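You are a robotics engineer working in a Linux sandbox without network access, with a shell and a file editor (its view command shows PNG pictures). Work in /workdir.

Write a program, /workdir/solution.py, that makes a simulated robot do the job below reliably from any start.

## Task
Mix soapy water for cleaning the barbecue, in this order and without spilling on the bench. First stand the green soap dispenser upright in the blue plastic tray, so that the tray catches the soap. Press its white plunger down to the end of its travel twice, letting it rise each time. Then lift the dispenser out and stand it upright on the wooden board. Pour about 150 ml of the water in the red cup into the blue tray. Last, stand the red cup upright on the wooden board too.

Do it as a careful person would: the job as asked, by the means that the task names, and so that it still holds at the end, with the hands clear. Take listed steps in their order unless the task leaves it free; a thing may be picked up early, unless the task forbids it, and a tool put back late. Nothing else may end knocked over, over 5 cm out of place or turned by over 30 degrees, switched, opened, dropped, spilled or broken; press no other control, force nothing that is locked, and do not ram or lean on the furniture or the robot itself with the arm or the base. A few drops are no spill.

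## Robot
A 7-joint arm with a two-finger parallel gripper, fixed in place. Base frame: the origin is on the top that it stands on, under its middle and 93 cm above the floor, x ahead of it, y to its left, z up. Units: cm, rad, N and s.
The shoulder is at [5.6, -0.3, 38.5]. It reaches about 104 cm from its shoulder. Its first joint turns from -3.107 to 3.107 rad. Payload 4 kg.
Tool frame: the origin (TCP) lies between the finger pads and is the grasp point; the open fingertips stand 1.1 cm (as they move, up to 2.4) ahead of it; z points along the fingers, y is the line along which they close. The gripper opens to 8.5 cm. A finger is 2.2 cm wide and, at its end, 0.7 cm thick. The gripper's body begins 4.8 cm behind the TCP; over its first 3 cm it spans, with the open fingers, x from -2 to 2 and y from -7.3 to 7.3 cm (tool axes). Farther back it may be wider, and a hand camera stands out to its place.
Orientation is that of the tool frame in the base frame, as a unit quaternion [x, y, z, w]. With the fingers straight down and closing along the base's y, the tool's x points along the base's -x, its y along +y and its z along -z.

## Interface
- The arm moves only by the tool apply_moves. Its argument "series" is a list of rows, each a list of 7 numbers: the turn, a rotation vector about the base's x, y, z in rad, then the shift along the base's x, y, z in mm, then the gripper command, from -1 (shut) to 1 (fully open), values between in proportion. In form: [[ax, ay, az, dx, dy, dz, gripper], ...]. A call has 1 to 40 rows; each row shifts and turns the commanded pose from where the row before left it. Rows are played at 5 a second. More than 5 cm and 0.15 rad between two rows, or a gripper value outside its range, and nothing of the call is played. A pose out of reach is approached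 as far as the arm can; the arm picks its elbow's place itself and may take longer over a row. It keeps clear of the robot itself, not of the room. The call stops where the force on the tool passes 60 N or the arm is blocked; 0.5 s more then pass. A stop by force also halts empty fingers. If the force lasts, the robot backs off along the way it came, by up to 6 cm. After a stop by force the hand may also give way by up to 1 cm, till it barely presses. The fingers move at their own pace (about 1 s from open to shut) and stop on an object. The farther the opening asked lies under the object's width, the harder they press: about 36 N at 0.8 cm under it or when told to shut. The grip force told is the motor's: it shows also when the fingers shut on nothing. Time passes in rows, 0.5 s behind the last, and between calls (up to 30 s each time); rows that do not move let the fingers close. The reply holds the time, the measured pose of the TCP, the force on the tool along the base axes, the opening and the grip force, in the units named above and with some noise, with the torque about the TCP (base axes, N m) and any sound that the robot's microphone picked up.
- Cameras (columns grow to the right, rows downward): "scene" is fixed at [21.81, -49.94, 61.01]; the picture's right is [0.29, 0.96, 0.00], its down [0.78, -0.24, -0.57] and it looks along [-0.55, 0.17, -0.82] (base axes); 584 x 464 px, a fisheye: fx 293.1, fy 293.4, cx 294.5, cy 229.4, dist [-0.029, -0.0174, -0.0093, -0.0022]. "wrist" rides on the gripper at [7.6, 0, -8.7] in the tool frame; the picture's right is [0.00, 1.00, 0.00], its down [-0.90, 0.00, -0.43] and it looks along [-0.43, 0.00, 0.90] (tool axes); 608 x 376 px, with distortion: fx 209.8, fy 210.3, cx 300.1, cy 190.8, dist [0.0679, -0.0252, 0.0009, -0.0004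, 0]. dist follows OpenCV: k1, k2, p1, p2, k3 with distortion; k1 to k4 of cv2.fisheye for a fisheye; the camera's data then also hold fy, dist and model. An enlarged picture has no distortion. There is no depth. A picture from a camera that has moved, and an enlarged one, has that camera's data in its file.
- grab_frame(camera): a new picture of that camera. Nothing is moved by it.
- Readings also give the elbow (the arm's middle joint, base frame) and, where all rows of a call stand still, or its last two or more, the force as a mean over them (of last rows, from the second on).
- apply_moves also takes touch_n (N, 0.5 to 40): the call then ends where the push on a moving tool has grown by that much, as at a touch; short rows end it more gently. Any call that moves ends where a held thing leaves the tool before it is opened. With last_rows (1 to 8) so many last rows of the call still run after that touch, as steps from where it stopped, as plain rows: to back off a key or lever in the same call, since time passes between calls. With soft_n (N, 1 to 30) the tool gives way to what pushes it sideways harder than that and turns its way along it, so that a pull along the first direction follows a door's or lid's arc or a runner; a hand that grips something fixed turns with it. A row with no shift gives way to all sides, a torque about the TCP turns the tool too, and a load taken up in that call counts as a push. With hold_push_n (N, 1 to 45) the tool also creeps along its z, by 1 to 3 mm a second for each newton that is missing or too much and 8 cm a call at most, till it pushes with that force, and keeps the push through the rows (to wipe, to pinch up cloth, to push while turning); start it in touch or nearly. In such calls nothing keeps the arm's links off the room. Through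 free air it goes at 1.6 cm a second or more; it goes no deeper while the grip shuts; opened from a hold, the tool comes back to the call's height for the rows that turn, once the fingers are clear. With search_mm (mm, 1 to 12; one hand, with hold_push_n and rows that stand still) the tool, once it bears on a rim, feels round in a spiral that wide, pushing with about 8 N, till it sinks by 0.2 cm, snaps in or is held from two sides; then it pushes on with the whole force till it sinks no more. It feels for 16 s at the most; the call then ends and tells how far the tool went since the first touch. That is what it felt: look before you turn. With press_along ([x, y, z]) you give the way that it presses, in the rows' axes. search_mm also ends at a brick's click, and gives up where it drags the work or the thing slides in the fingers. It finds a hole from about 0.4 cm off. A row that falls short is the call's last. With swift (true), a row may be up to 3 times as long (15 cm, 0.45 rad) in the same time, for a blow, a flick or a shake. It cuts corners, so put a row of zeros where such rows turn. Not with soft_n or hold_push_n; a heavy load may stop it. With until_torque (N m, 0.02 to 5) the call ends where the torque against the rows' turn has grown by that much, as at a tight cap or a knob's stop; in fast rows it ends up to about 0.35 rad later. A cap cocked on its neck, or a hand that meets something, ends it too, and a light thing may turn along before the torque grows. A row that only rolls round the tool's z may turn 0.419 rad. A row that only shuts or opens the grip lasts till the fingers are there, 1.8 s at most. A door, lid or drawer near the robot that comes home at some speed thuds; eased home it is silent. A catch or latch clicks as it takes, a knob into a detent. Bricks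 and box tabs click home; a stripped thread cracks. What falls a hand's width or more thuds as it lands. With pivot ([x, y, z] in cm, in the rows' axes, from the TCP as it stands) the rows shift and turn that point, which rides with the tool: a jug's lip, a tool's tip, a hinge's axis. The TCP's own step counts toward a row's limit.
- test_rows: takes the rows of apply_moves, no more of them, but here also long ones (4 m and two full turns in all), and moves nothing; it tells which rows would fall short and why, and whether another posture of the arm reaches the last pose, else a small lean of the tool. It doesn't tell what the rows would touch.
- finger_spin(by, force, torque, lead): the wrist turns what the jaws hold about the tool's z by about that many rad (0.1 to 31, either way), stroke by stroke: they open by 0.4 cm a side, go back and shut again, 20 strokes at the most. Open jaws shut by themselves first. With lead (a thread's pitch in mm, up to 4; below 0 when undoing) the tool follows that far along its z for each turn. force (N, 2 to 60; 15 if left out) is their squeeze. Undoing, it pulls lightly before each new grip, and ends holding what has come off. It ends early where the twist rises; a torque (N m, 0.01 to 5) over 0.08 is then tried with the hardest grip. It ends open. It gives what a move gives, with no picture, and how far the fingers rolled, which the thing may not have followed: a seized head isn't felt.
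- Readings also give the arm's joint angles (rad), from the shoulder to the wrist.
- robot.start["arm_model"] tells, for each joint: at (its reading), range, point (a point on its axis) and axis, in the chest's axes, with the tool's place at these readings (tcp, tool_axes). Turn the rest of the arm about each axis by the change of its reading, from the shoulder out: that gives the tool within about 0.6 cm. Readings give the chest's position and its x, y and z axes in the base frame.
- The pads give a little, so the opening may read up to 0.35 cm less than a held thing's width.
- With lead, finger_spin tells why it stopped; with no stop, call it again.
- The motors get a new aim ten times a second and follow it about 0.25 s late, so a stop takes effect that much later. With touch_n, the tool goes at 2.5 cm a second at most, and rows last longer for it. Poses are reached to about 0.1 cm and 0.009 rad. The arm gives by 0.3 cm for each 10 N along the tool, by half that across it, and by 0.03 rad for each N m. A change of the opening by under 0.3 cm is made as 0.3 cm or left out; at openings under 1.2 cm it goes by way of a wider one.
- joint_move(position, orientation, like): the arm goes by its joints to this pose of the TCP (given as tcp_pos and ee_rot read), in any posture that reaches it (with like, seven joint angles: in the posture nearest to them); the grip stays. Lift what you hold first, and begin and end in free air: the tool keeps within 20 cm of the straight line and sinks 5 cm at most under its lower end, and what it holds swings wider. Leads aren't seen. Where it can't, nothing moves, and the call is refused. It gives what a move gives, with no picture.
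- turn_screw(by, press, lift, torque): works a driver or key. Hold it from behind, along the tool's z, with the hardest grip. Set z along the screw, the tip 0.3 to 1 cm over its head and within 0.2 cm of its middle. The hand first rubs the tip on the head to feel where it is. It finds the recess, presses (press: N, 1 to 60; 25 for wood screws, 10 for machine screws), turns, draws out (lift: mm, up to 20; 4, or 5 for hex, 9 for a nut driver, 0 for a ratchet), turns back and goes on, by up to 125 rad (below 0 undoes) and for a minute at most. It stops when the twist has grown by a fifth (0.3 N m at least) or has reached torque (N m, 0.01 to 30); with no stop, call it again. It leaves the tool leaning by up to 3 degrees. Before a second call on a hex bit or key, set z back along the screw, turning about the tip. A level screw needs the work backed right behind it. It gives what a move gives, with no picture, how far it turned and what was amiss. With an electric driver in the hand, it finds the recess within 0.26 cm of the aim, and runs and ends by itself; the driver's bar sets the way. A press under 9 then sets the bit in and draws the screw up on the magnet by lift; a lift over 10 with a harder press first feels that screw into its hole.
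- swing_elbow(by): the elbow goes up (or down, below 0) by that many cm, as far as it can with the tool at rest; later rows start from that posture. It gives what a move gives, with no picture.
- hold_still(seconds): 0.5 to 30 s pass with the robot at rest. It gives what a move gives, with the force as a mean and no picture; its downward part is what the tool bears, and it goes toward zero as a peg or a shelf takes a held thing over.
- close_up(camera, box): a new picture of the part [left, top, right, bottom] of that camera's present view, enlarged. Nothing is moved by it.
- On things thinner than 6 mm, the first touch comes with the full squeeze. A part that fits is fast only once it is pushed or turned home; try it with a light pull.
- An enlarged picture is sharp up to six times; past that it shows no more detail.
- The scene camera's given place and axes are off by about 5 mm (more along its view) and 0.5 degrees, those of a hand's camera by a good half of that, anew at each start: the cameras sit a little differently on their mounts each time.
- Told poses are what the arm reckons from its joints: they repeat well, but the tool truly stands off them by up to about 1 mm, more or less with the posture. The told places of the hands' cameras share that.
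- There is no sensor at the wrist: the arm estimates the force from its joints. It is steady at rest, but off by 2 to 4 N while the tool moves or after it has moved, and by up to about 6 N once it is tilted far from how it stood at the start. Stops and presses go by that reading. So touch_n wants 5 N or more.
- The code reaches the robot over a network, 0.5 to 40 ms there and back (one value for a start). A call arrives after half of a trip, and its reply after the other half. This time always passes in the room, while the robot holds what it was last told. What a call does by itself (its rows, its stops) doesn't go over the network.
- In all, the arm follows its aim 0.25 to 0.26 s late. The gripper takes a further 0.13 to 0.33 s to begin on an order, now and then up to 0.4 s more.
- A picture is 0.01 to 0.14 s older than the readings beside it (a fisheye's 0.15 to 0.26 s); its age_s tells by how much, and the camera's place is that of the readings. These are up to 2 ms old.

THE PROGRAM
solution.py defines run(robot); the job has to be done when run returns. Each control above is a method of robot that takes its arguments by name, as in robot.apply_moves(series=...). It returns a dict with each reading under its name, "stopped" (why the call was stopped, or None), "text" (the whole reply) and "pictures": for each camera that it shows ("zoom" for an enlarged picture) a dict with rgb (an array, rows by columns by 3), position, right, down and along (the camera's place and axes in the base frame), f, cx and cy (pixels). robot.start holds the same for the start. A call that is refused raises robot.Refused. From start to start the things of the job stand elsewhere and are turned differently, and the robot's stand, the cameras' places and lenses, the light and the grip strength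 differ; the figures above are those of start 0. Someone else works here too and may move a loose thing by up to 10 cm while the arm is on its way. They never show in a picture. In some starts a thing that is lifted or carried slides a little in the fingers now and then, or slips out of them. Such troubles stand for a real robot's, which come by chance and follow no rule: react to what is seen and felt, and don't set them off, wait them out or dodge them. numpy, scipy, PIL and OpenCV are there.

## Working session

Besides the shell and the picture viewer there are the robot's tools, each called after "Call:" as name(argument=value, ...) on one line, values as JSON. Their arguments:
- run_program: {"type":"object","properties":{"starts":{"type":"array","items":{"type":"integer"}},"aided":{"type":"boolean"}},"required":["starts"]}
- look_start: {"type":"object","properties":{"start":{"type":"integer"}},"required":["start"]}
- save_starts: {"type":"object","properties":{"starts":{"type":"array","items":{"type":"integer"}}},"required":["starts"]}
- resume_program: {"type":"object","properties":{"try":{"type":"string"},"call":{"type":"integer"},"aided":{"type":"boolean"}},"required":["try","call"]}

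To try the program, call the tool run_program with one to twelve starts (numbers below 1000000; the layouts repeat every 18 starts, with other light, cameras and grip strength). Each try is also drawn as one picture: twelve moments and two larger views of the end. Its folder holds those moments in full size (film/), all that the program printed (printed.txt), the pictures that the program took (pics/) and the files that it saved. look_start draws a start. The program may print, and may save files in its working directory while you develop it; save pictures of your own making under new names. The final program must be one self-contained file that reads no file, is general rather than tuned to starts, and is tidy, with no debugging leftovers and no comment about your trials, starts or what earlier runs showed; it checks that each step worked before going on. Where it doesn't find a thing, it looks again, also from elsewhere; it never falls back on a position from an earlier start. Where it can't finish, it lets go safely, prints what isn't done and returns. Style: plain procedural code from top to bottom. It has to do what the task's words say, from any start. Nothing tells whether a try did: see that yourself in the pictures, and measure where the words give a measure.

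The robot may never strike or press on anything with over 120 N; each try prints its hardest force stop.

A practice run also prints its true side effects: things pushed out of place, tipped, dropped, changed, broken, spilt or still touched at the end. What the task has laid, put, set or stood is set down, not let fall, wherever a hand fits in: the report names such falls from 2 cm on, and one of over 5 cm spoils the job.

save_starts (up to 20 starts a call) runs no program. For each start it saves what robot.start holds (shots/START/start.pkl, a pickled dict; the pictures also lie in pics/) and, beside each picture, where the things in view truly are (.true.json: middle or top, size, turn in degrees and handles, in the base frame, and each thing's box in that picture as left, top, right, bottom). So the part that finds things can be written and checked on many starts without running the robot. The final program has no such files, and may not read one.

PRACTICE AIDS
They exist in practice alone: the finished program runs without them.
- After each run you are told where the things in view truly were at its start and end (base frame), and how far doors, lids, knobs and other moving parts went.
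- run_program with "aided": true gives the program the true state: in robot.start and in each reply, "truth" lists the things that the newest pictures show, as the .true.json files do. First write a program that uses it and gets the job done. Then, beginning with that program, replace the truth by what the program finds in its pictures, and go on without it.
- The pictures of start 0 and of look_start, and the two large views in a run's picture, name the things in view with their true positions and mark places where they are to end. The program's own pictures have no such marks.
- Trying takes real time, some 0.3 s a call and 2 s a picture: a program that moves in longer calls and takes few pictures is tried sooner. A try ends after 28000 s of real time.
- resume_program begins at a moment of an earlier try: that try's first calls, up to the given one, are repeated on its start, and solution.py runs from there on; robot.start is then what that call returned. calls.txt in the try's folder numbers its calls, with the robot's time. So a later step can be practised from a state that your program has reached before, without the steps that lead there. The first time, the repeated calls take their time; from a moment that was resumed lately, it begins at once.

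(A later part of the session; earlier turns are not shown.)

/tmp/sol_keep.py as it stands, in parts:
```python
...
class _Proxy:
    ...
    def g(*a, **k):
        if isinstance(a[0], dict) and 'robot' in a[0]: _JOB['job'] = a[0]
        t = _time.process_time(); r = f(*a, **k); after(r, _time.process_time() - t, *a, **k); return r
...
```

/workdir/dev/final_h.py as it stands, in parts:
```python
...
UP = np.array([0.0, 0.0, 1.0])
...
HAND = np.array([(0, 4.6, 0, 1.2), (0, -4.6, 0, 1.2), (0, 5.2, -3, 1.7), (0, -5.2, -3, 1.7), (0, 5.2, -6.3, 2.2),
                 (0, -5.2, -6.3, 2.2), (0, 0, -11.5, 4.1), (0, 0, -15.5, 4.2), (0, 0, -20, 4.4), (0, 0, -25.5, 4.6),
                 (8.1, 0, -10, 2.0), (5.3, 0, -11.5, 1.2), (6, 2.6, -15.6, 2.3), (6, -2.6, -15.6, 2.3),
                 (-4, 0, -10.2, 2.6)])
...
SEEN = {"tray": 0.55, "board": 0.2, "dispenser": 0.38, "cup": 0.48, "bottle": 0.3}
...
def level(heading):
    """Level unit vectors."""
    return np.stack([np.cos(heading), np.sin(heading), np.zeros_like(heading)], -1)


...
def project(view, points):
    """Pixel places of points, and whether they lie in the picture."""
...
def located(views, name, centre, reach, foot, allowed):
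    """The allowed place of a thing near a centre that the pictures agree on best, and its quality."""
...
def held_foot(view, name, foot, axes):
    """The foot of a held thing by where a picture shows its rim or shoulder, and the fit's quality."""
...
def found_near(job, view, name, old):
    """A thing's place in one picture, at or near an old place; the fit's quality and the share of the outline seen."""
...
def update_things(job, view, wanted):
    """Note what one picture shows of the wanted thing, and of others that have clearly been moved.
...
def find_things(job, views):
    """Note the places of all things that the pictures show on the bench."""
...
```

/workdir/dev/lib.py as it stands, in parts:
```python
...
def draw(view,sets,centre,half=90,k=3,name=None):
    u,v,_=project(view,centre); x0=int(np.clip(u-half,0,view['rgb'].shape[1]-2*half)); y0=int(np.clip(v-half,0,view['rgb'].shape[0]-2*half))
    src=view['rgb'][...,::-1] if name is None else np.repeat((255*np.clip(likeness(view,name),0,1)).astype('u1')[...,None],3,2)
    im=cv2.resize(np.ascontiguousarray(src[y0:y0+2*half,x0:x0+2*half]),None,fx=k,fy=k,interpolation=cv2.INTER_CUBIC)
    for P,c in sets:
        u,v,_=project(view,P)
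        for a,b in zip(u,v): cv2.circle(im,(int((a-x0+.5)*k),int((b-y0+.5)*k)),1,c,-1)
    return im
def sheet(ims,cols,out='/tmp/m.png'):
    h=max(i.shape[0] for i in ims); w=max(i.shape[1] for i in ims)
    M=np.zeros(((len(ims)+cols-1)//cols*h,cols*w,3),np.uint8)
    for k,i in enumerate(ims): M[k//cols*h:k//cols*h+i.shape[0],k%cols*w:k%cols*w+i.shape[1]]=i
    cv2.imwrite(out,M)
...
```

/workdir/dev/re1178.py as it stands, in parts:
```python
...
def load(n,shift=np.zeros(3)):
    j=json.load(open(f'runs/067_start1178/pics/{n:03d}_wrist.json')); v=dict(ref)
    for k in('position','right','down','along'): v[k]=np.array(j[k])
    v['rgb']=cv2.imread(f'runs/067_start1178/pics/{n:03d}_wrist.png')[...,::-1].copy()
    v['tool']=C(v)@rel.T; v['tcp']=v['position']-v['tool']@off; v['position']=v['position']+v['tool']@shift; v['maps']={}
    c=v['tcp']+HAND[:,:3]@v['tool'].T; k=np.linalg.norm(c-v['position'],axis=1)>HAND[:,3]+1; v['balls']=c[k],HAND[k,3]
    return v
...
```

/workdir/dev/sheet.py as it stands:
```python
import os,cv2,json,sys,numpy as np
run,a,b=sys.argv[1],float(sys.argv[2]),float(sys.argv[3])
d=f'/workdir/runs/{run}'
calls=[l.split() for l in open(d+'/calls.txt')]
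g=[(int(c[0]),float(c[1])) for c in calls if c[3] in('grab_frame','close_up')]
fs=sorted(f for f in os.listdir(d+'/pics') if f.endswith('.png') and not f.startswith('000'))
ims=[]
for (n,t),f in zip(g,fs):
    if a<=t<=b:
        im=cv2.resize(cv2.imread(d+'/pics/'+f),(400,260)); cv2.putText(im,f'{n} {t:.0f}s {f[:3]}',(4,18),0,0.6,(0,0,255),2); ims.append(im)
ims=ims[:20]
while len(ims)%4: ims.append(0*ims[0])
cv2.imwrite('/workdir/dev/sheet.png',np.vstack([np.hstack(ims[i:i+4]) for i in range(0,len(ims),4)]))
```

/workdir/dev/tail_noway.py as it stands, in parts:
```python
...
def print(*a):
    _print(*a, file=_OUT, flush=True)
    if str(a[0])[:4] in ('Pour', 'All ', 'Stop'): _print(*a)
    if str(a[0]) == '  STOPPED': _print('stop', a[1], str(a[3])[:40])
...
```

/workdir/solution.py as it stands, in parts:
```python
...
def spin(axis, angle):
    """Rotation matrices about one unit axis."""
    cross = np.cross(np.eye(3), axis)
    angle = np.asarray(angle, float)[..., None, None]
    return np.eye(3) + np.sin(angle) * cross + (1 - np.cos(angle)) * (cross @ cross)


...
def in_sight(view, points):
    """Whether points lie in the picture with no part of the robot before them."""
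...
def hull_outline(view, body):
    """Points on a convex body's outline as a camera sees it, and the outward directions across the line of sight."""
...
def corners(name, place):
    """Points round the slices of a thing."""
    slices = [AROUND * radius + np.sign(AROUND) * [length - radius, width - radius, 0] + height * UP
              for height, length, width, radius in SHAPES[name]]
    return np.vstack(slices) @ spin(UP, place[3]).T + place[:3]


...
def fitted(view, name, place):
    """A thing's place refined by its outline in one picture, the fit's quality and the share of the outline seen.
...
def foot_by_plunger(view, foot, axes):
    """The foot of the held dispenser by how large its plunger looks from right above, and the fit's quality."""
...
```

View /workdir/dev/sheet.png

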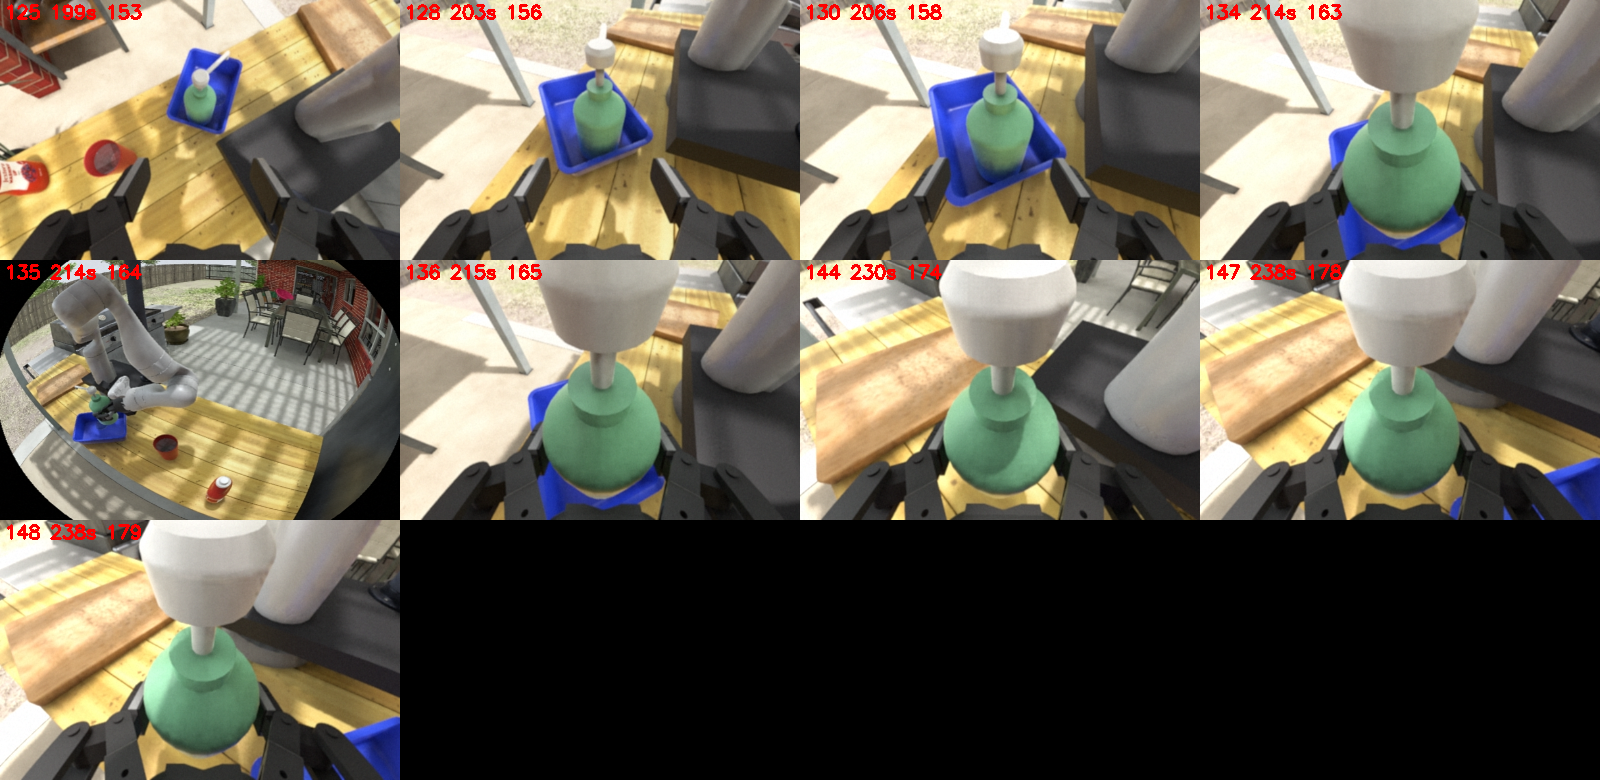

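```bash
cd /workdir && cat > dev/re1195.py <<'EOF'
import sys,glob,pickle,json,os,numpy as np
exec(''.join(open(f).read() for f in sorted(glob.glob('/workdir/parts/*.py'))))
np.set_printoptions(precision=1,suppress=True,linewidth=200)
d='runs/071_start1195/pics/'
for f in sorted(glob.glob(d+'*_scene.png')):
    j=json.load(open(f[:-3]+'json')); v={k:(np.array(x) if isinstance(x,list) else x) for k,x in j.items()}
    v.update(rgb=cv2.imread(f)[...,::-1].copy(),maps={},balls=(np.zeros((1,3))+500,np.ones(1)))
    p,q=located([v],'tray',np.array([28,14,0,2.3]),8,0.,lambda p:True); print(f[-13:],p,round(q,2))
L=pickle.load(open('runs/068_start1178/log.pkl','rb')); ref=L['views'][1]['view']; C=lambda v:np.column_stack([v['right'],v['down'],v['along']])
rel=ref['tool'].T@C(ref); off=(ref['position']-ref['tcp'])@ref['tool']
for n in (156,158,163,165,174,178):
    j=json.load(open(d+f'{n:03d}_wrist.json')); v={k:(np.array(x) if isinstance(x,list) else x) for k,x in j.items()}
    T=C(v)@rel.T; tcp=v['position']-T@off; v.update(rgb=cv2.imread(d+f'{n:03d}_wrist.png')[...,::-1].copy(),maps={},tool=T,tcp=tcp)
    c=tcp+HAND[:,:3]@T.T; k=np.linalg.norm(c-v['position'],axis=1)>HAND[:,3]+1; v['balls']=c[k],HAND[k,3]
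    hd=np.arctan2(T[1,2],T[0,2]); out=''
    if n>160: out=[held_foot(v,'dispenser',tcp+.3*level(hd)-(7.6+s)*UP,np.eye(3)) for s in(0,2.2)]
    print(n,tcp,np.degrees([hd,-np.arcsin(T[2,2])]),out)
EOF
OMP_NUM_THREADS=1 python dev/re1195.py
```

```text
000_scene.png [29.3 13.2  0.   2.3] 0.85
099_scene.png [29.3 13.2  0.   2.3] 0.84
111_scene.png [29.4 13.3  0.   2.3] 0.61
164_scene.png [27.7 15.7  0.   2.3] 0.52
186_scene.png [27.4 15.4  0.   2.3] 0.85
222_scene.png [27.4 15.4  0.   2.3] 0.86
238_scene.png [27.6 15.6  0.   2.3] 0.49
250_scene.png [27.6 15.6  0.   2.3] 0.49
269_scene.png [27.4 15.4  0.   2.3] 0.85
156 [18.7 30.4 13.3] [-70.2  26.9] 
158 [20.1 26.4 11.1] [-70.   26.9] 
163 [22.2 20.4 16.3] [-70.  27.] [(array([21.9, 20.2,  9.1]), np.float64(0.8106911318179826)), (array([22.1, 19.5,  8.7]), np.float64(0.5059389941035358))]
165 [22.2 20.4 16.3] [-70.3  26.9] [(array([21.9, 20.2,  9.1]), np.float64(0.8156801693586364)), (array([21.8, 20. ,  8.8]), np.float64(0.541886842404992))]
174 [ 20.5 -10.1  13.9] [-140.2   27.1] [(array([20.2, -9.9,  6.4]), np.float64(0.8145216936953306)), (array([20.1, -9.9,  6.3]), np.float64(0.6572496209049113))]
178 [27.2 -3.3 13.8] [-149.7   27.1] [(array([27.1, -3.1,  6.4]), np.float64(0.8043395742281233)), (array([27. , -3.1,  6.3]), np.float64(0.676583114354373))]
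```

```bash
cd /workdir && python dev/sheet.py 071_start1195 114 162; awk '$2>140 && $2<162' runs/071_start1195/calls.txt | tr '\n' ';'; ls runs/071_start1195/pics | grep wrist.png | tr '\n' ' '; ls runs/071_start1195/film
```

```text
86 140.1 s joint_move;87 141.2 s joint_move;88 142.6 s joint_move;89 142.6 s grab_frame;90 142.7 s grab_frame;91 143.5 s apply_moves;92 146.8 s apply_moves;93 149.3 s apply_moves;94 150.3 s apply_moves;95 150.3 s grab_frame;96 152.1 s apply_moves;97 154.3 s apply_moves;98 156.3 s joint_move;99 157.7 s joint_move;100 157.7 s grab_frame;101 159.0 s hold_still;102 159.0 s grab_frame;103 161.3 s joint_move;104 161.3 s grab_frame;000_wrist.png 006_wrist.png 008_wrist.png 013_wrist.png 019_wrist.png 026_wrist.png 037_wrist.png 040_wrist.png 051_wrist.png 053_wrist.png 060_wrist.png 069_wrist.png 075_wrist.png 078_wrist.png 090_wrist.png 093_wrist.png 098_wrist.png 112_wrist.png 118_wrist.png 123_wrist.png 126_wrist.png 128_wrist.png 153_wrist.png 156_wrist.png 158_wrist.png 163_wrist.png 165_wrist.png 174_wrist.png 178_wrist.png 179_wrist.png 187_wrist.png 198_wrist.png 210_wrist.png 214_wrist.png 217_wrist.png 221_wrist.png 223_wrist.png 225_wrist.png 228_wrist.png 229_wrist.png 240_wrist.png 248_wrist.png 251_wrist.png 260_wrist.png 261_wrist.png 270_wrist.png 281_wrist.png 284_wrist.png 288_wrist.png 00_0s.png
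01_24s.png
02_57s.png
03_80s.png
04_104s.png
05_125s.png
06_159s.png
07_197s.png
08_238s.png
09_291s.png
10_338s.png
11_387s.png
```

View /workdir/dev/sheet.png

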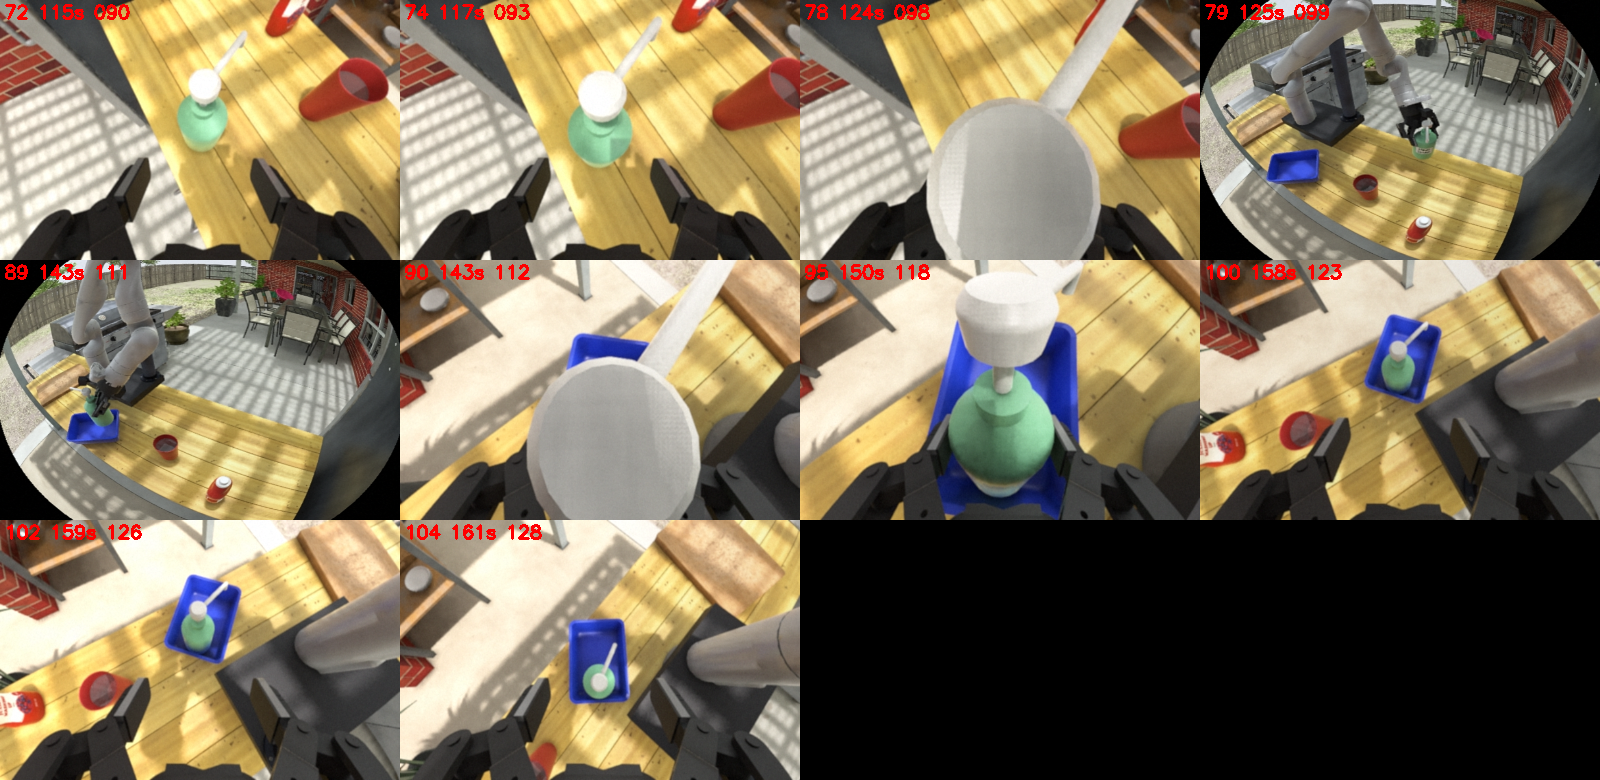

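```bash
cd /workdir && cat >> dev/re1195.py <<'EOF'
print()
def load(n):
    j=json.load(open(d+f'{n:03d}_wrist.json')); v={k:(np.array(x) if isinstance(x,list) else x) for k,x in j.items()}
    T=C(v)@rel.T; tcp=v['position']-T@off; v.update(rgb=cv2.imread(d+f'{n:03d}_wrist.png')[...,::-1].copy(),maps={},tool=T,tcp=tcp)
    c=tcp+HAND[:,:3]@T.T; k=np.linalg.norm(c-v['position'],axis=1)>HAND[:,3]+1; v['balls']=c[k],HAND[k,3]; return v
for n in (98,112,118):
    v=load(n); T=v['tool']; tcp=v['tcp']; hd=np.arctan2(T[1,2],T[0,2]); print(n,tcp,np.degrees([hd,-np.arcsin(T[2,2])]),'tray',fitted(v,'tray',np.array([28,14,0,2.3])))
    R=[]
    for lean in np.radians(np.arange(-10,41,5)):
        A=spin(level(hd+np.pi/2),lean)
        for s in (0,1.5,3):
            f0=tcp+A@(.3*level(hd)-(8.6+s)*UP)
            f,q=held_foot(v,'dispenser',f0,A); g,r=foot_by_plunger(v,f0,A); R.append((round(q+r,2),round(q,2),round(r,2),round(np.degrees(lean)),f,g))
    for r in sorted(R,key=lambda r:-r[0])[:3]: print('   ',r)
for n in (123,126): v=load(n); print(n,located([v],'dispenser',np.array([24,18,.4,0]),8,.4,lambda p:True),fitted(v,'tray',np.array([26.5,15.5,0,2.3])))
EOF
OMP_NUM_THREADS=1 python dev/re1195.py | sed -n '/^$/,$p'; python -c "
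from PIL import Image
W=Image.new('RGB',(1216,376))
for i,n in enumerate((112,118)): W.paste(Image.open('runs/071_start1195/pics/%d_wrist.png'%n).convert('RGB'),(608*i,0))
W.save('dev/sheet.png')"; grep -n "def foot_by_plunger" -A22 solution.py
```

```text
98 [-2.8 51.3 14.1] [60. 48.] tray (array([28. , 14. ,  0. ,  2.3]), 0.0, 0.0)
    (np.float64(0.64), np.float64(0.0), np.float32(0.64), -5, array([-2.3, 52.2,  5.6]), array([-2.3, 52.1,  5.8]))
    (np.float64(0.62), np.float64(0.0), np.float32(0.62), 0, array([-2.7, 51.5,  5.5]), array([-2.7, 51.5,  5.9]))
    (np.float64(0.56), np.float64(0.0), np.float32(0.56), -10, array([-1.9, 52.8,  5.7]), array([-2. , 52.8,  6. ]))
112 [23.7 19.2 17.6] [-39.7  47.9] tray (array([28.1, 13.7,  0. ,  2.3]), np.float64(0.3656751139000351), np.float64(0.560287278415091))
    (np.float64(0.69), np.float64(0.0), np.float32(0.69), -5, array([24.6, 18.6,  9.1]), array([24.5, 18.6,  9.3]))
    (np.float64(0.68), np.float64(0.0), np.float32(0.68), 0, array([24. , 19.1,  9. ]), array([24. , 19.1,  9.3]))
    (np.float64(0.45), np.float64(0.0), np.float32(0.45), -10, array([25.1, 18.1,  9.2]), array([25.1, 18.1,  9.6]))
118 [23.7 19.3  9.8] [-40.3  48. ] tray (array([26.5, 15.3,  0. ,  2.3]), np.float64(0.5323083294298288), np.float64(0.27568727533832277))
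    (np.float64(1.29), np.float64(0.82), np.float32(0.47), 25, array([21.2, 21.1,  2.3]), array([20.9, 21.7,  1.3]))
    (np.float64(1.26), np.float64(0.8), np.float32(0.46), 20, array([21.7, 20.6,  1.9]), array([21.5, 21.1,  1.2]))
    (np.float64(1.26), np.float64(0.79), np.float32(0.47), 25, array([21.2, 21.1,  2.3]), array([20.9, 21.7,  1.3]))
123 (array([22.3, 19.8,  0.4,  0. ]), np.float64(0.7147593156240081)) (array([26. , 15.7,  0. ,  2.3]), np.float64(0.9017174881903317), np.float64(0.9999999999999993))
126 (array([22.3, 19.8,  0.4,  0. ]), np.float64(0.7137261509909937)) (array([26. , 15.7,  0. ,  2.3]), np.float64(0.9065216661996459), np.float64(0.9999999999999998))
590:def foot_by_plunger(view, foot, axes):
591-    """The foot of the held dispenser by how large its plunger looks from right above, and the fit's quality."""
592-    x, y, slide = combinations(np.linspace(-0.7, 0.7, 15), np.linspace(-0.7, 0.7, 15), np.arange(-1, 4, 0.15))
593-    middles = foot + np.column_stack([x, y, PLUNGER_TOP - 0.5 - slide])[:, None] @ axes.T
594-    ring = PLUNGER_RADIUS * AROUND[::2] @ axes.T
595-    inner, outer = (sampled(view, likeness(view, "white"), middles + s * ring) for s in (0.92, 1.08))
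596-    score = (inner - outer).mean(1)
597-    return foot - slide[score.argmax()] * axes[:, 2], score.max()
598-
599-
600-def spout_likeness(view, head, directions):
601-    """How much like a thin white tube a picture looks along each direction from the dispenser's head."""
602-    points = head + np.linspace(2.5, SPOUT_LENGTH - 0.5, 14)[:, None] * directions[:, None]
603-    aside = np.cross(points - view["position"], directions[:, None])
604-    aside /= np.linalg.norm(aside, axis=-1, keepdims=True)
605-    left, middle, right = (sampled(view, likeness(view, "white"), points + s * aside) for s in (-1, 0, 1))
606-    ridge = middle - np.maximum(left, right) + 0.3 * (middle - (left + right) / 2) + 0.2 * middle
607-    return (ridge * in_sight(view, points)).mean(1)
608-
609-
610-def spout_turn(views, place):
611-    """The direction of the standing dispenser's spout, and by how much it stands out from all others."""
612-    turns = np.radians(np.arange(0, 360, 2.0))
```

View /workdir/dev/sheet.png

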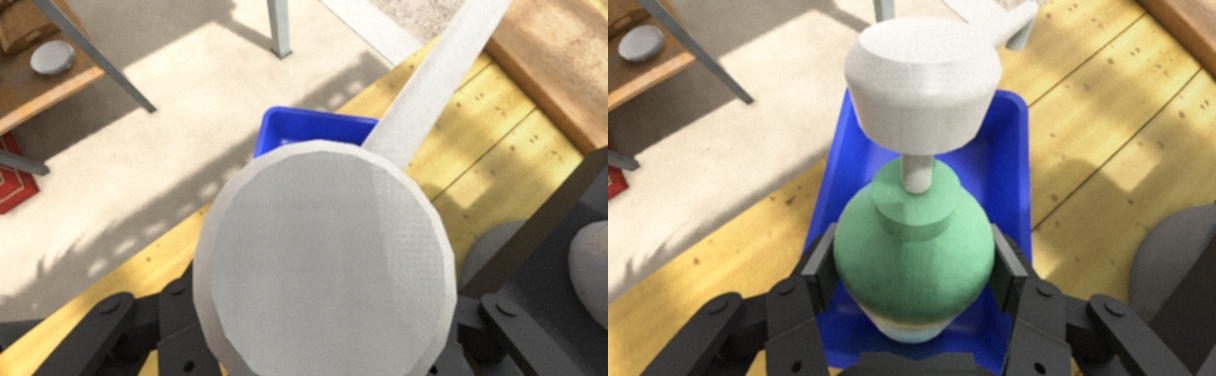

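```bash
cd /workdir && cat > dev/re1195b.py <<'EOF'
import sys,glob,pickle,json,os,numpy as np
exec(''.join(open(f).read() for f in sorted(glob.glob('/workdir/parts/*.py'))))
np.set_printoptions(precision=1,suppress=True,linewidth=200)
d='runs/071_start1195/pics/'
L=pickle.load(open('runs/068_start1178/log.pkl','rb')); ref=L['views'][1]['view']; C=lambda v:np.column_stack([v['right'],v['down'],v['along']])
rel=ref['tool'].T@C(ref); off=(ref['position']-ref['tcp'])@ref['tool']
def load(n,cam='wrist'):
    j=json.load(open(d+f'{n:03d}_{cam}.json')); v={k:(np.array(x) if isinstance(x,list) else x) for k,x in j.items()}
    T=C(v)@rel.T; tcp=v['position']-T@off; v.update(rgb=cv2.imread(d+f'{n:03d}_{cam}.png')[...,::-1].copy(),maps={},tool=T,tcp=tcp)
    c=tcp+HAND[:,:3]@T.T; k=np.linalg.norm(c-v['position'],axis=1)>HAND[:,3]+1; v['balls']=c[k],HAND[k,3]
    if cam=='scene': v['balls']=np.zeros((1,3))+500,np.ones(1)
    return v
if __name__=='__main__':
    B=pickle.load(open('dev/BENCH.pkl','rb'))[1195%18]
    views=[load(0,'scene')]+[load(n) for n in(0,6,8,13,19,26)]
    job={'things':{'bench':np.array([B[0],B[1],0,B[2]])}}
    find_things(job,views); print('survey',job['things']['tray'])
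    for n in (6,8,13,19,26,37,40,51,53,60,69,75,78,90,93):
        v=load(n); p,q,s=found_near(job,v,'tray',job['things']['tray']) ; print(n,v['position'],p,'q%.2f s%.2f'%(q,s))
        if n>26: update_things(job,v,'dispenser'); print('    ->',job['things']['tray'])
EOF
OMP_NUM_THREADS=1 python dev/re1195b.py; python dev/sheet.py 071_start1195 0 99
```

```text
survey [28.1 14.1  0.   2.3]
6 [15.7 68.2 47.9] [28.1 14.1  0.   2.3] q0.00 s0.00
8 [13.  47.6 48.9] [28.  14.5  0.   2.3] q0.91 s1.00
13 [22.4 13.6 57. ] [28.6 13.8  0.   2.3] q0.91 s1.00
19 [ 16.1 -23.2  48.8] [28.  13.7  0.   2.3] q0.93 s1.00
26 [ 14.  -43.9  47.9] [28.1 14.1  0.   2.3] q0.00 s0.00
37 [ 3.6 42.3 42.6] [28.1 14.1  0.   2.3] q0.00 s0.00
    -> [28.1 14.1  0.   2.3]
40 [ 3.6 42.3 42.5] [28.1 14.1  0.   2.3] q0.00 s0.00
    -> [28.1 14.1  0.   2.3]
51 [-3.6 43.1 29. ] [28.1 14.1  0.   2.3] q0.00 s0.00
    -> [28.1 14.1  0.   2.3]
53 [-3.5 43.1 29. ] [28.1 14.1  0.   2.3] q0.00 s0.00
    -> [28.1 14.1  0.   2.3]
60 [-6.4 44.6 41.9] [28.2 13.4  0.   2.3] q0.92 s0.04
    -> [28.1 14.1  0.   2.3]
69 [13.7 37.9 45.8] [28.1 14.1  0.   2.3] q0.00 s0.00
    -> [28.1 14.1  0.   2.3]
75 [-4.5 53.1 50.8] [26.2 16.   0.   2.3] q0.72 s1.00
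    -> [28.1 14.1  0.   2.3]
78 [-3.9 53.  43.2] [27.9 14.2  0.   2.3] q0.77 s0.04
    -> [28.1 14.1  0.   2.3]
90 [-7.1 44.3 29. ] [28.1 14.1  0.   2.3] q0.00 s0.00
    -> [28.1 14.1  0.   2.3]
93 [-5.2 47.  25.4] [28.1 14.1  0.   2.3] q0.00 s0.00
    -> [28.1 14.1  0.   2.3]
```

View /workdir/dev/sheet.png

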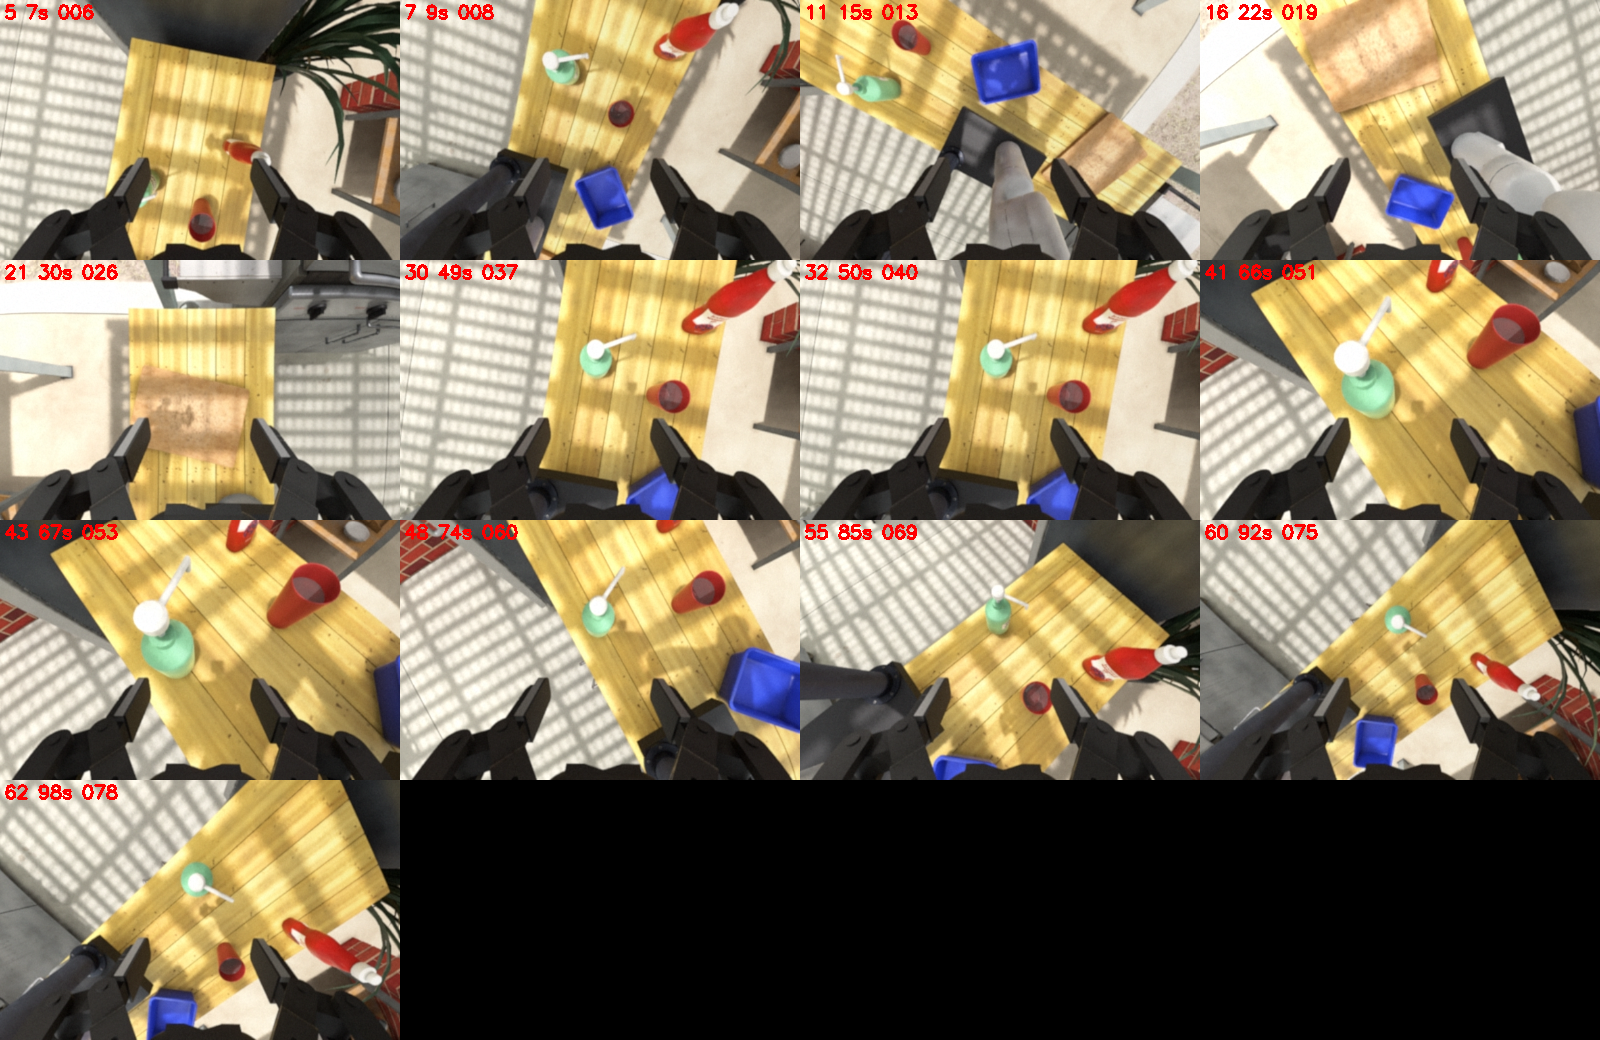

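```bash
cd /workdir && cat > dev/far1.py <<'EOF'
import sys,glob,pickle,os,numpy as np
sys.path.insert(0,'dev'); import lib; from lib import *
TH=pickle.load(open('dev/TH.pkl','rb'))
def one(f):
    run=f.split('/')[1]; st=int(run.split('start')[1]); t=TH[st%18]; out=[]
    L=load(run)
    for V in L['views'][2:]:
        v=V['view']
        if v.get('model')=='fisheye' or 'dist' not in v or V['held'] or 'unknown' in V['things'] or 'tray' not in V['things']: continue
        for n in ('tray','board'):
            T=np.array([*t[NAMES[n]]['centre'][:2],0,np.radians(t[NAMES[n]]['yaw'])]); d=np.linalg.norm(v['position']-T[:3])
            if d>90 or np.linalg.norm(V['things'][n][:2]-T[:2])>2 or not project(v,T[:3])[2]: continue
            p,q,s=found_near({'things':V['things']},v,n,V['things'][n])
            if q>=SEEN[n] and s>.2: out.append((n=='tray',d,q,s,np.linalg.norm(p[:2]-T[:2]),st,V['n']))
        v['maps']={}
    return out
if __name__=='__main__':
    import multiprocessing as mp
    fs=sorted(glob.glob('runs/0[4-6]*/log.pkl')); fs=[f for f in fs if os.path.getsize(f)>2e7][-70:]; print(len(fs))
    with mp.Pool(2) as p: R=np.array(sum(p.map(one,fs,1),[]))
    np.save('dev/far1.npy',R)
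    for k,n in((1,'tray'),(0,'board')):
        for a,b in((0,35),(35,45),(45,55),(55,65),(65,90)):
            m=(R[:,0]==k)&(R[:,1]>=a)&(R[:,1]<b); e=R[m,4]; g=m&(R[:,2]>=.55)&(R[:,3]>.5)
            if len(e): print(n,a,b,len(e),np.percentile(e,[50,90,99,100]),'| strong',g.sum(),np.sort(R[g,4])[-3:])
EOF
OMP_NUM_THREADS=1 timeout 560 python dev/far1.py; cat > /tmp/a.py <<'EOF'
import sys; sys.path.insert(0,'dev'); from re1195b import *
v=load(75)
for s in ([28.1,13.7],[28.1,14.1],[27,15],[29,13]): print(fitted(v,'tray',np.array([*s,0,2.3])))
print(json.load(open(d+'075_wrist.json'))['age_s'], fitted(v,'cup',np.array([21.1,44,0,0])), fitted(v,'bottle',np.array([28.5,65,0,0])))
EOF
python /tmp/a.py
```

```text
38
tray 0 35 67 [0.25 0.8  1.64 1.77] | strong 41 [1.53 1.58 1.77]
tray 35 45 178 [0.29 0.88 1.53 1.94] | strong 138 [1.43 1.87 1.94]
tray 45 55 161 [0.4  1.24 2.1  5.55] | strong 127 [1.67 1.98 5.55]
tray 55 65 50 [0.43 0.86 4.83 6.73] | strong 40 [2.66 2.85 6.73]
tray 65 90 9 [0.58 0.77 0.79 0.8 ] | strong 5 [0.52 0.71 0.77]
board 0 35 1 [0.05 0.05 0.05 0.05] | strong 0 []
board 35 45 19 [0.25 0.34 0.4  0.4 ] | strong 6 [0.21 0.23 0.34]
board 45 55 66 [0.32 0.61 1.07 1.33] | strong 5 [0.28 0.33 0.5 ]
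board 55 65 45 [0.47 0.99 2.11 2.34] | strong 2 [0.36 0.47]
board 65 90 128 [ 1.05  2.08  9.72 12.9 ] | strong 1 [1.75]
(array([26.2, 16. ,  0. ,  2.3]), np.float64(0.7250903947675951), np.float64(0.9999999999999998))
(array([26.1, 16.1,  0. ,  2.3]), np.float64(0.7164045065774806), np.float64(0.9999999999999998))
(array([26.2, 16.1,  0. ,  2.3]), np.float64(0.716639142616663), np.float64(0.9999999999999996))
(array([27.4, 14.7,  0. ,  2.3]), np.float64(0.6713588644925005), np.float64(0.9999999999999996))
0.033 (array([21.1, 44.5,  0. ,  0. ]), np.float64(0.786823274102062), np.float64(0.8617876407159847)) (array([29.2, 65.5,  0. , -0. ]), np.float64(0.8944301365059045), np.float64(0.9999999999999998))
```

```bash
cd /workdir && python -c "
import numpy as np; np.set_printoptions(precision=2,suppress=True,linewidth=150)
R=np.load('dev/far1.npy'); m=(R[:,0]==1)&(R[:,4]>1.45); print(R[m][:,1:])"; cat > /tmp/a.py <<'EOF'
import sys; sys.path.insert(0,'dev'); import lib; from re1195b import *
v=load(75); T=np.array([28.1,13.7,0,np.radians(132)]); F=fitted(v,'tray',T)[0]
sets=[(hull_outline(v,corners('tray',T))[0],(0,255,0)),(hull_outline(v,corners('tray',F))[0],(0,0,255))]
cv2.imwrite('dev/sheet.png',np.hstack([lib.draw(v,sets,T[:3],60,5,n) for n in(None,'tray')]))
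EOF
python /tmp/a.py; sed -n '/^def sampled/,/^def guesses/p' solution.py
```

```text
[[ 58.94   0.65   1.     6.73 493.    63.  ]
 [ 28.1    0.79   0.87   1.58 546.   153.  ]
 [ 28.04   0.79   0.89   1.53 546.   183.  ]
 [ 28.     0.77   0.88   1.77 546.   214.  ]
 [ 41.46   0.92   0.54   1.87 549.    83.  ]
 [ 41.45   0.92   0.54   1.94 549.    85.  ]
 [ 59.79   0.82   1.     2.85 556.    78.  ]
 [ 59.31   0.84   1.     2.66 556.   105.  ]
 [ 48.79   0.94   1.     1.52 568.   149.  ]
 [ 51.15   0.93   0.44   2.29 574.   120.  ]
 [ 47.77   0.92   0.68   1.98 574.    86.  ]
 [ 53.95   0.95   1.     1.67 586.    74.  ]
 [ 54.5    0.96   1.     1.46 586.   111.  ]
 [ 50.1    0.81   0.76   1.49 610.    95.  ]
 [ 51.3    0.97   1.     5.55 574.    70.  ]]
def sampled(view, image, points):
    """An image's values at the places of a two-dimensional array of points."""
    u, v, _ = project(view, points)
    return cv2.remap(image, u.astype(np.float32), v.astype(np.float32), cv2.INTER_LINEAR, None, cv2.BORDER_REPLICATE)


# ---------------------------------------------------------------- finding things

def guesses(views, name, centre, reach, foot, count):
```

View /workdir/dev/sheet.png

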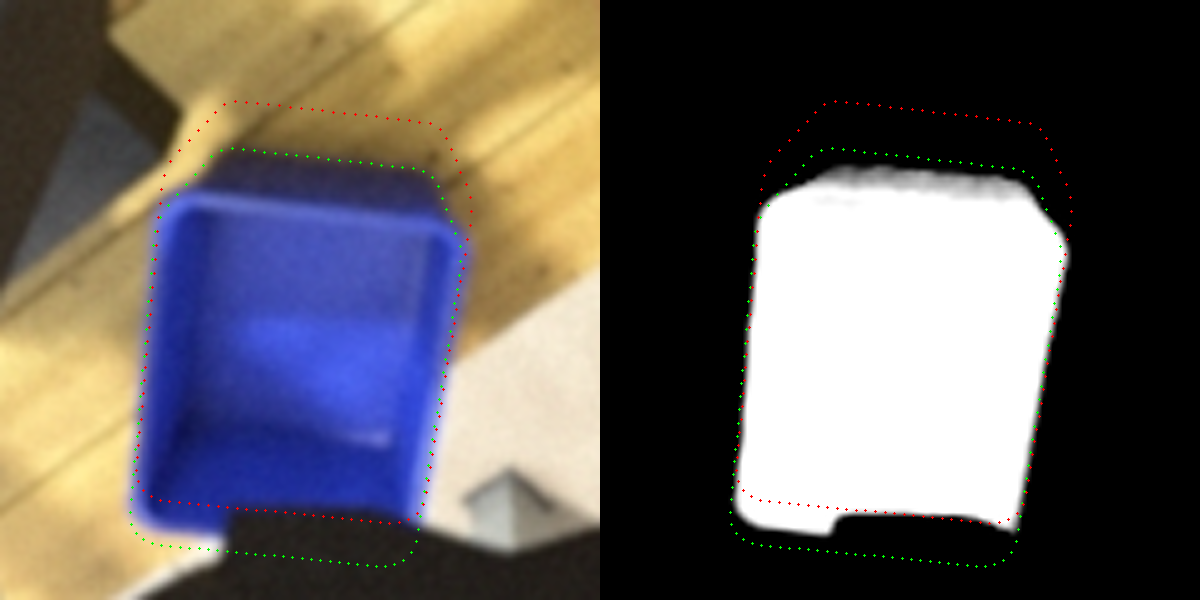

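```bash
cd /workdir && sed -n '/^def as_view/,/^# ------/p' solution.py; sed -n '/^def camera_shift/,/^def /p' solution.py | head -30; grep -n "in_sight\|\"balls\"" solution.py; cat > /tmp/a.py <<'EOF'
import sys; sys.path.insert(0,'dev'); from lib import *
ims=[]
L=load('068_start1178')
for V in (L['views'][3],[x for x in L['views'] if x['held']][0]):
    v=V['view']; x,y=np.meshgrid(np.linspace(-1.6,1.6,170),np.linspace(-1,1,105))
    P=v['position']+40*(v['along']+x.ravel()[:,None]*v['right']+y.ravel()[:,None]*v['down'])
    u,w,ins=project(v,P); hid=ins&~in_sight(v,P); im=v['rgb'][...,::-1].copy(); im=cv2.convertScaleAbs(im,alpha=1.3,beta=15)
    for a,b in zip(u[hid],w[hid]): im[int(b),int(a)]=(255,0,255)
    ims.append(cv2.resize(im[150:],None,fx=2,fy=2,interpolation=cv2.INTER_NEAREST))
cv2.imwrite('dev/sheet.png',np.vstack(ims))
EOF
python /tmp/a.py
```

```text
def as_view(job, shot, on_hand):
    """A picture with what is needed to read it: the arm's place and the parts of the robot that hide things."""
    centres, radii = arm_balls(job, job["q"])
    posts = np.array([(x, y, z, radius - 1) for x, y, _, _, _, radius, top in STAND[1:3] for z in np.arange(9, top, 3)])
    centres, radii = np.vstack([centres, posts[:, :3]]), np.append(radii, posts[:, 3])
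    view = dict(shot)
    view.update(maps={}, tcp=job["tcp"], tool=job["tool"])
    if on_hand:
        view["position"] = view["position"] + view["tool"] @ job["camera_shift"]
    apart = np.linalg.norm(centres - view["position"], axis=1) > radii + 1
    view["balls"] = centres[apart], radii[apart]
    return view


# ---------------------------------------------------------------- moving
def camera_shift(view):
    """How far the hand camera sits from its told place, in the tool frame, by where it shows the open fingertips."""
    shift = np.zeros(3)
    for step in (0.12, 0.08, 0.05, 0.02):
        pads = [np.transpose(combinations(*PAD)) * [1, side, 1] - shift for side in (-1, 1)]
        outlines = [hull_outline(view, view["tcp"] + pad @ view["tool"].T) for pad in pads]
        points, normals = map(np.vstack, zip(*outlines))
        x, _, z = ((points - view["tcp"]) @ view["tool"] + shift).T
        free = z > np.where(x > 0, 0.0, -1.5)
        edges = edges_across(view, likeness(view, "dark"), points[free], normals[free], step)
        shift = shift + step * best_motion(edges, -normals[free] @ view["tool"])[0]
    return shift


def as_view(job, shot, on_hand):
399:def in_sight(view, points):
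403:    centres, radii = view["balls"]
459:        seen = [in_sight(view, points) for view in views]
548:        seen = in_sight(view, points + 0.5 * normals) & in_sight(view, points - 0.5 * normals)
607:    return (ridge * in_sight(view, points)).mean(1)
648:    view["balls"] = centres[apart], radii[apart]
872:    share = in_sight(view, view["tcp"] + (rim - tcp[:, None]) @ tool @ view["tool"].T).mean(1)
1325:                         * in_sight(view, points)[:, None])
```

View /workdir/dev/sheet.png

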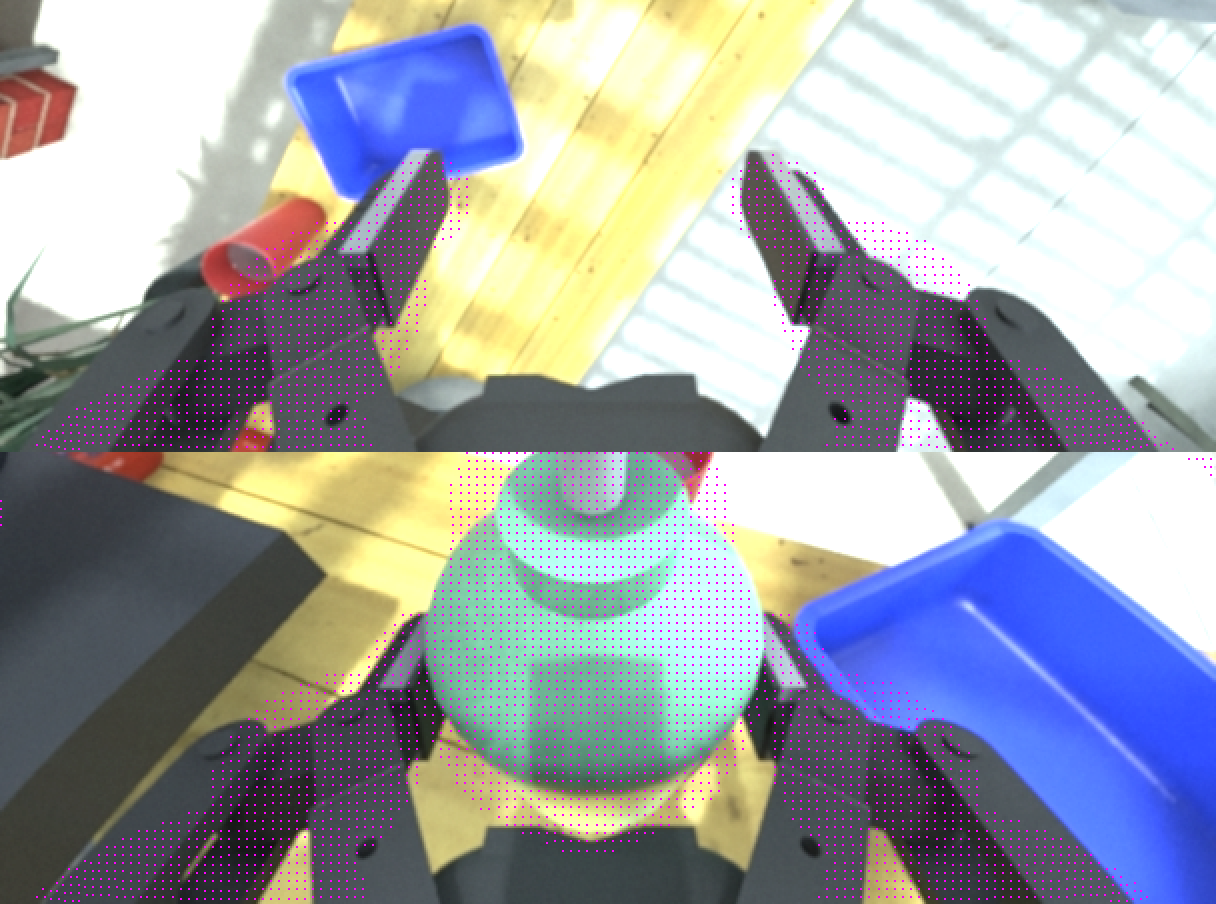

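```bash
cd /workdir && python - <<'EOF'
import numpy as np,cv2
K=np.array([[209.8,0,300.1],[0,210.3,190.8],[0,0,1]]); D=np.array([.0679,-.0252,.0009,-.0004,0])
A=np.array([-.43,0,.9]); Dn=np.array([-.9,0,-.43]); R=np.array([0,1.,0]); C=np.array([7.6,0,-8.7])
def ray(u,v):
    x,y=cv2.undistortPoints(np.array([[[u,v]]],float),K,D)[0,0]; d=A+x*R+y*Dn; return d/np.linalg.norm(d)
for (u,v),(eu,ev) in (((332,392),(332,332)),((422,372),(380,360)),((510,335),(492,290))):
    c=ray(u,v); print((C+8*c).round(1), round(8*np.linalg.norm(np.cross(c,ray(eu,ev))),2))
EOF
grep -n "^KNUCKLES" -B3 -A3 parts/10_head.py; grep -n "def as_view" parts/*; grep -n 'update_things(job, views\[-1\], name)' -B3 -A2 parts/55_upright.py
```

```text
[ 0.2  0.9 -5.7] 1.3
[ 0.9  3.2 -5.6] 1.01
[ 2.3  5.  -5.5] 0.97
55-PAD = ([-0.98, 0.98], [4.25, 5.03], [-2.5, 1.04])  # an open finger's end, as bounds in x, y and z
56-FINGERTIP = np.array([-1.1, 0.0, 2.3])  # the lower edge of the shut fingers' ends
57-# Points on the open hand's dark pads and knuckles, as its camera sees them.
58:KNUCKLES = np.vstack([np.linspace((1.5, side * 3.7, -4.1), (1.5, side * y, z), 8)
59-                      for side in (-1, 1) for y, z in [(3.65, -0.6), (6.5, -4.6), (2.9, -5.6)]])
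60-ON_THE_PALM = np.array([2.4, 0.0, -4.45])  # the plunger's middle when it is caught on the edge of the palm
61-BY_THE_SPOUT = np.array([9.0, 0.0, -15.9])  # from the TCP to the foot of a dispenser that hangs on a finger
parts/30_see.py:265:def as_view(job, shot, on_hand):
99-            survey(job, [picture(job, "scene"), picture(job)])
100-            continue
101-        for name in ("tray", "board"):
102:            update_things(job, views[-1], name)
103-        foot = SUPPORTS[support_at(job, middle)][0]
104-        job["things"]["dispenser"] = np.array([*middle[:2], foot, job["things"]["dispenser"][3]])
```

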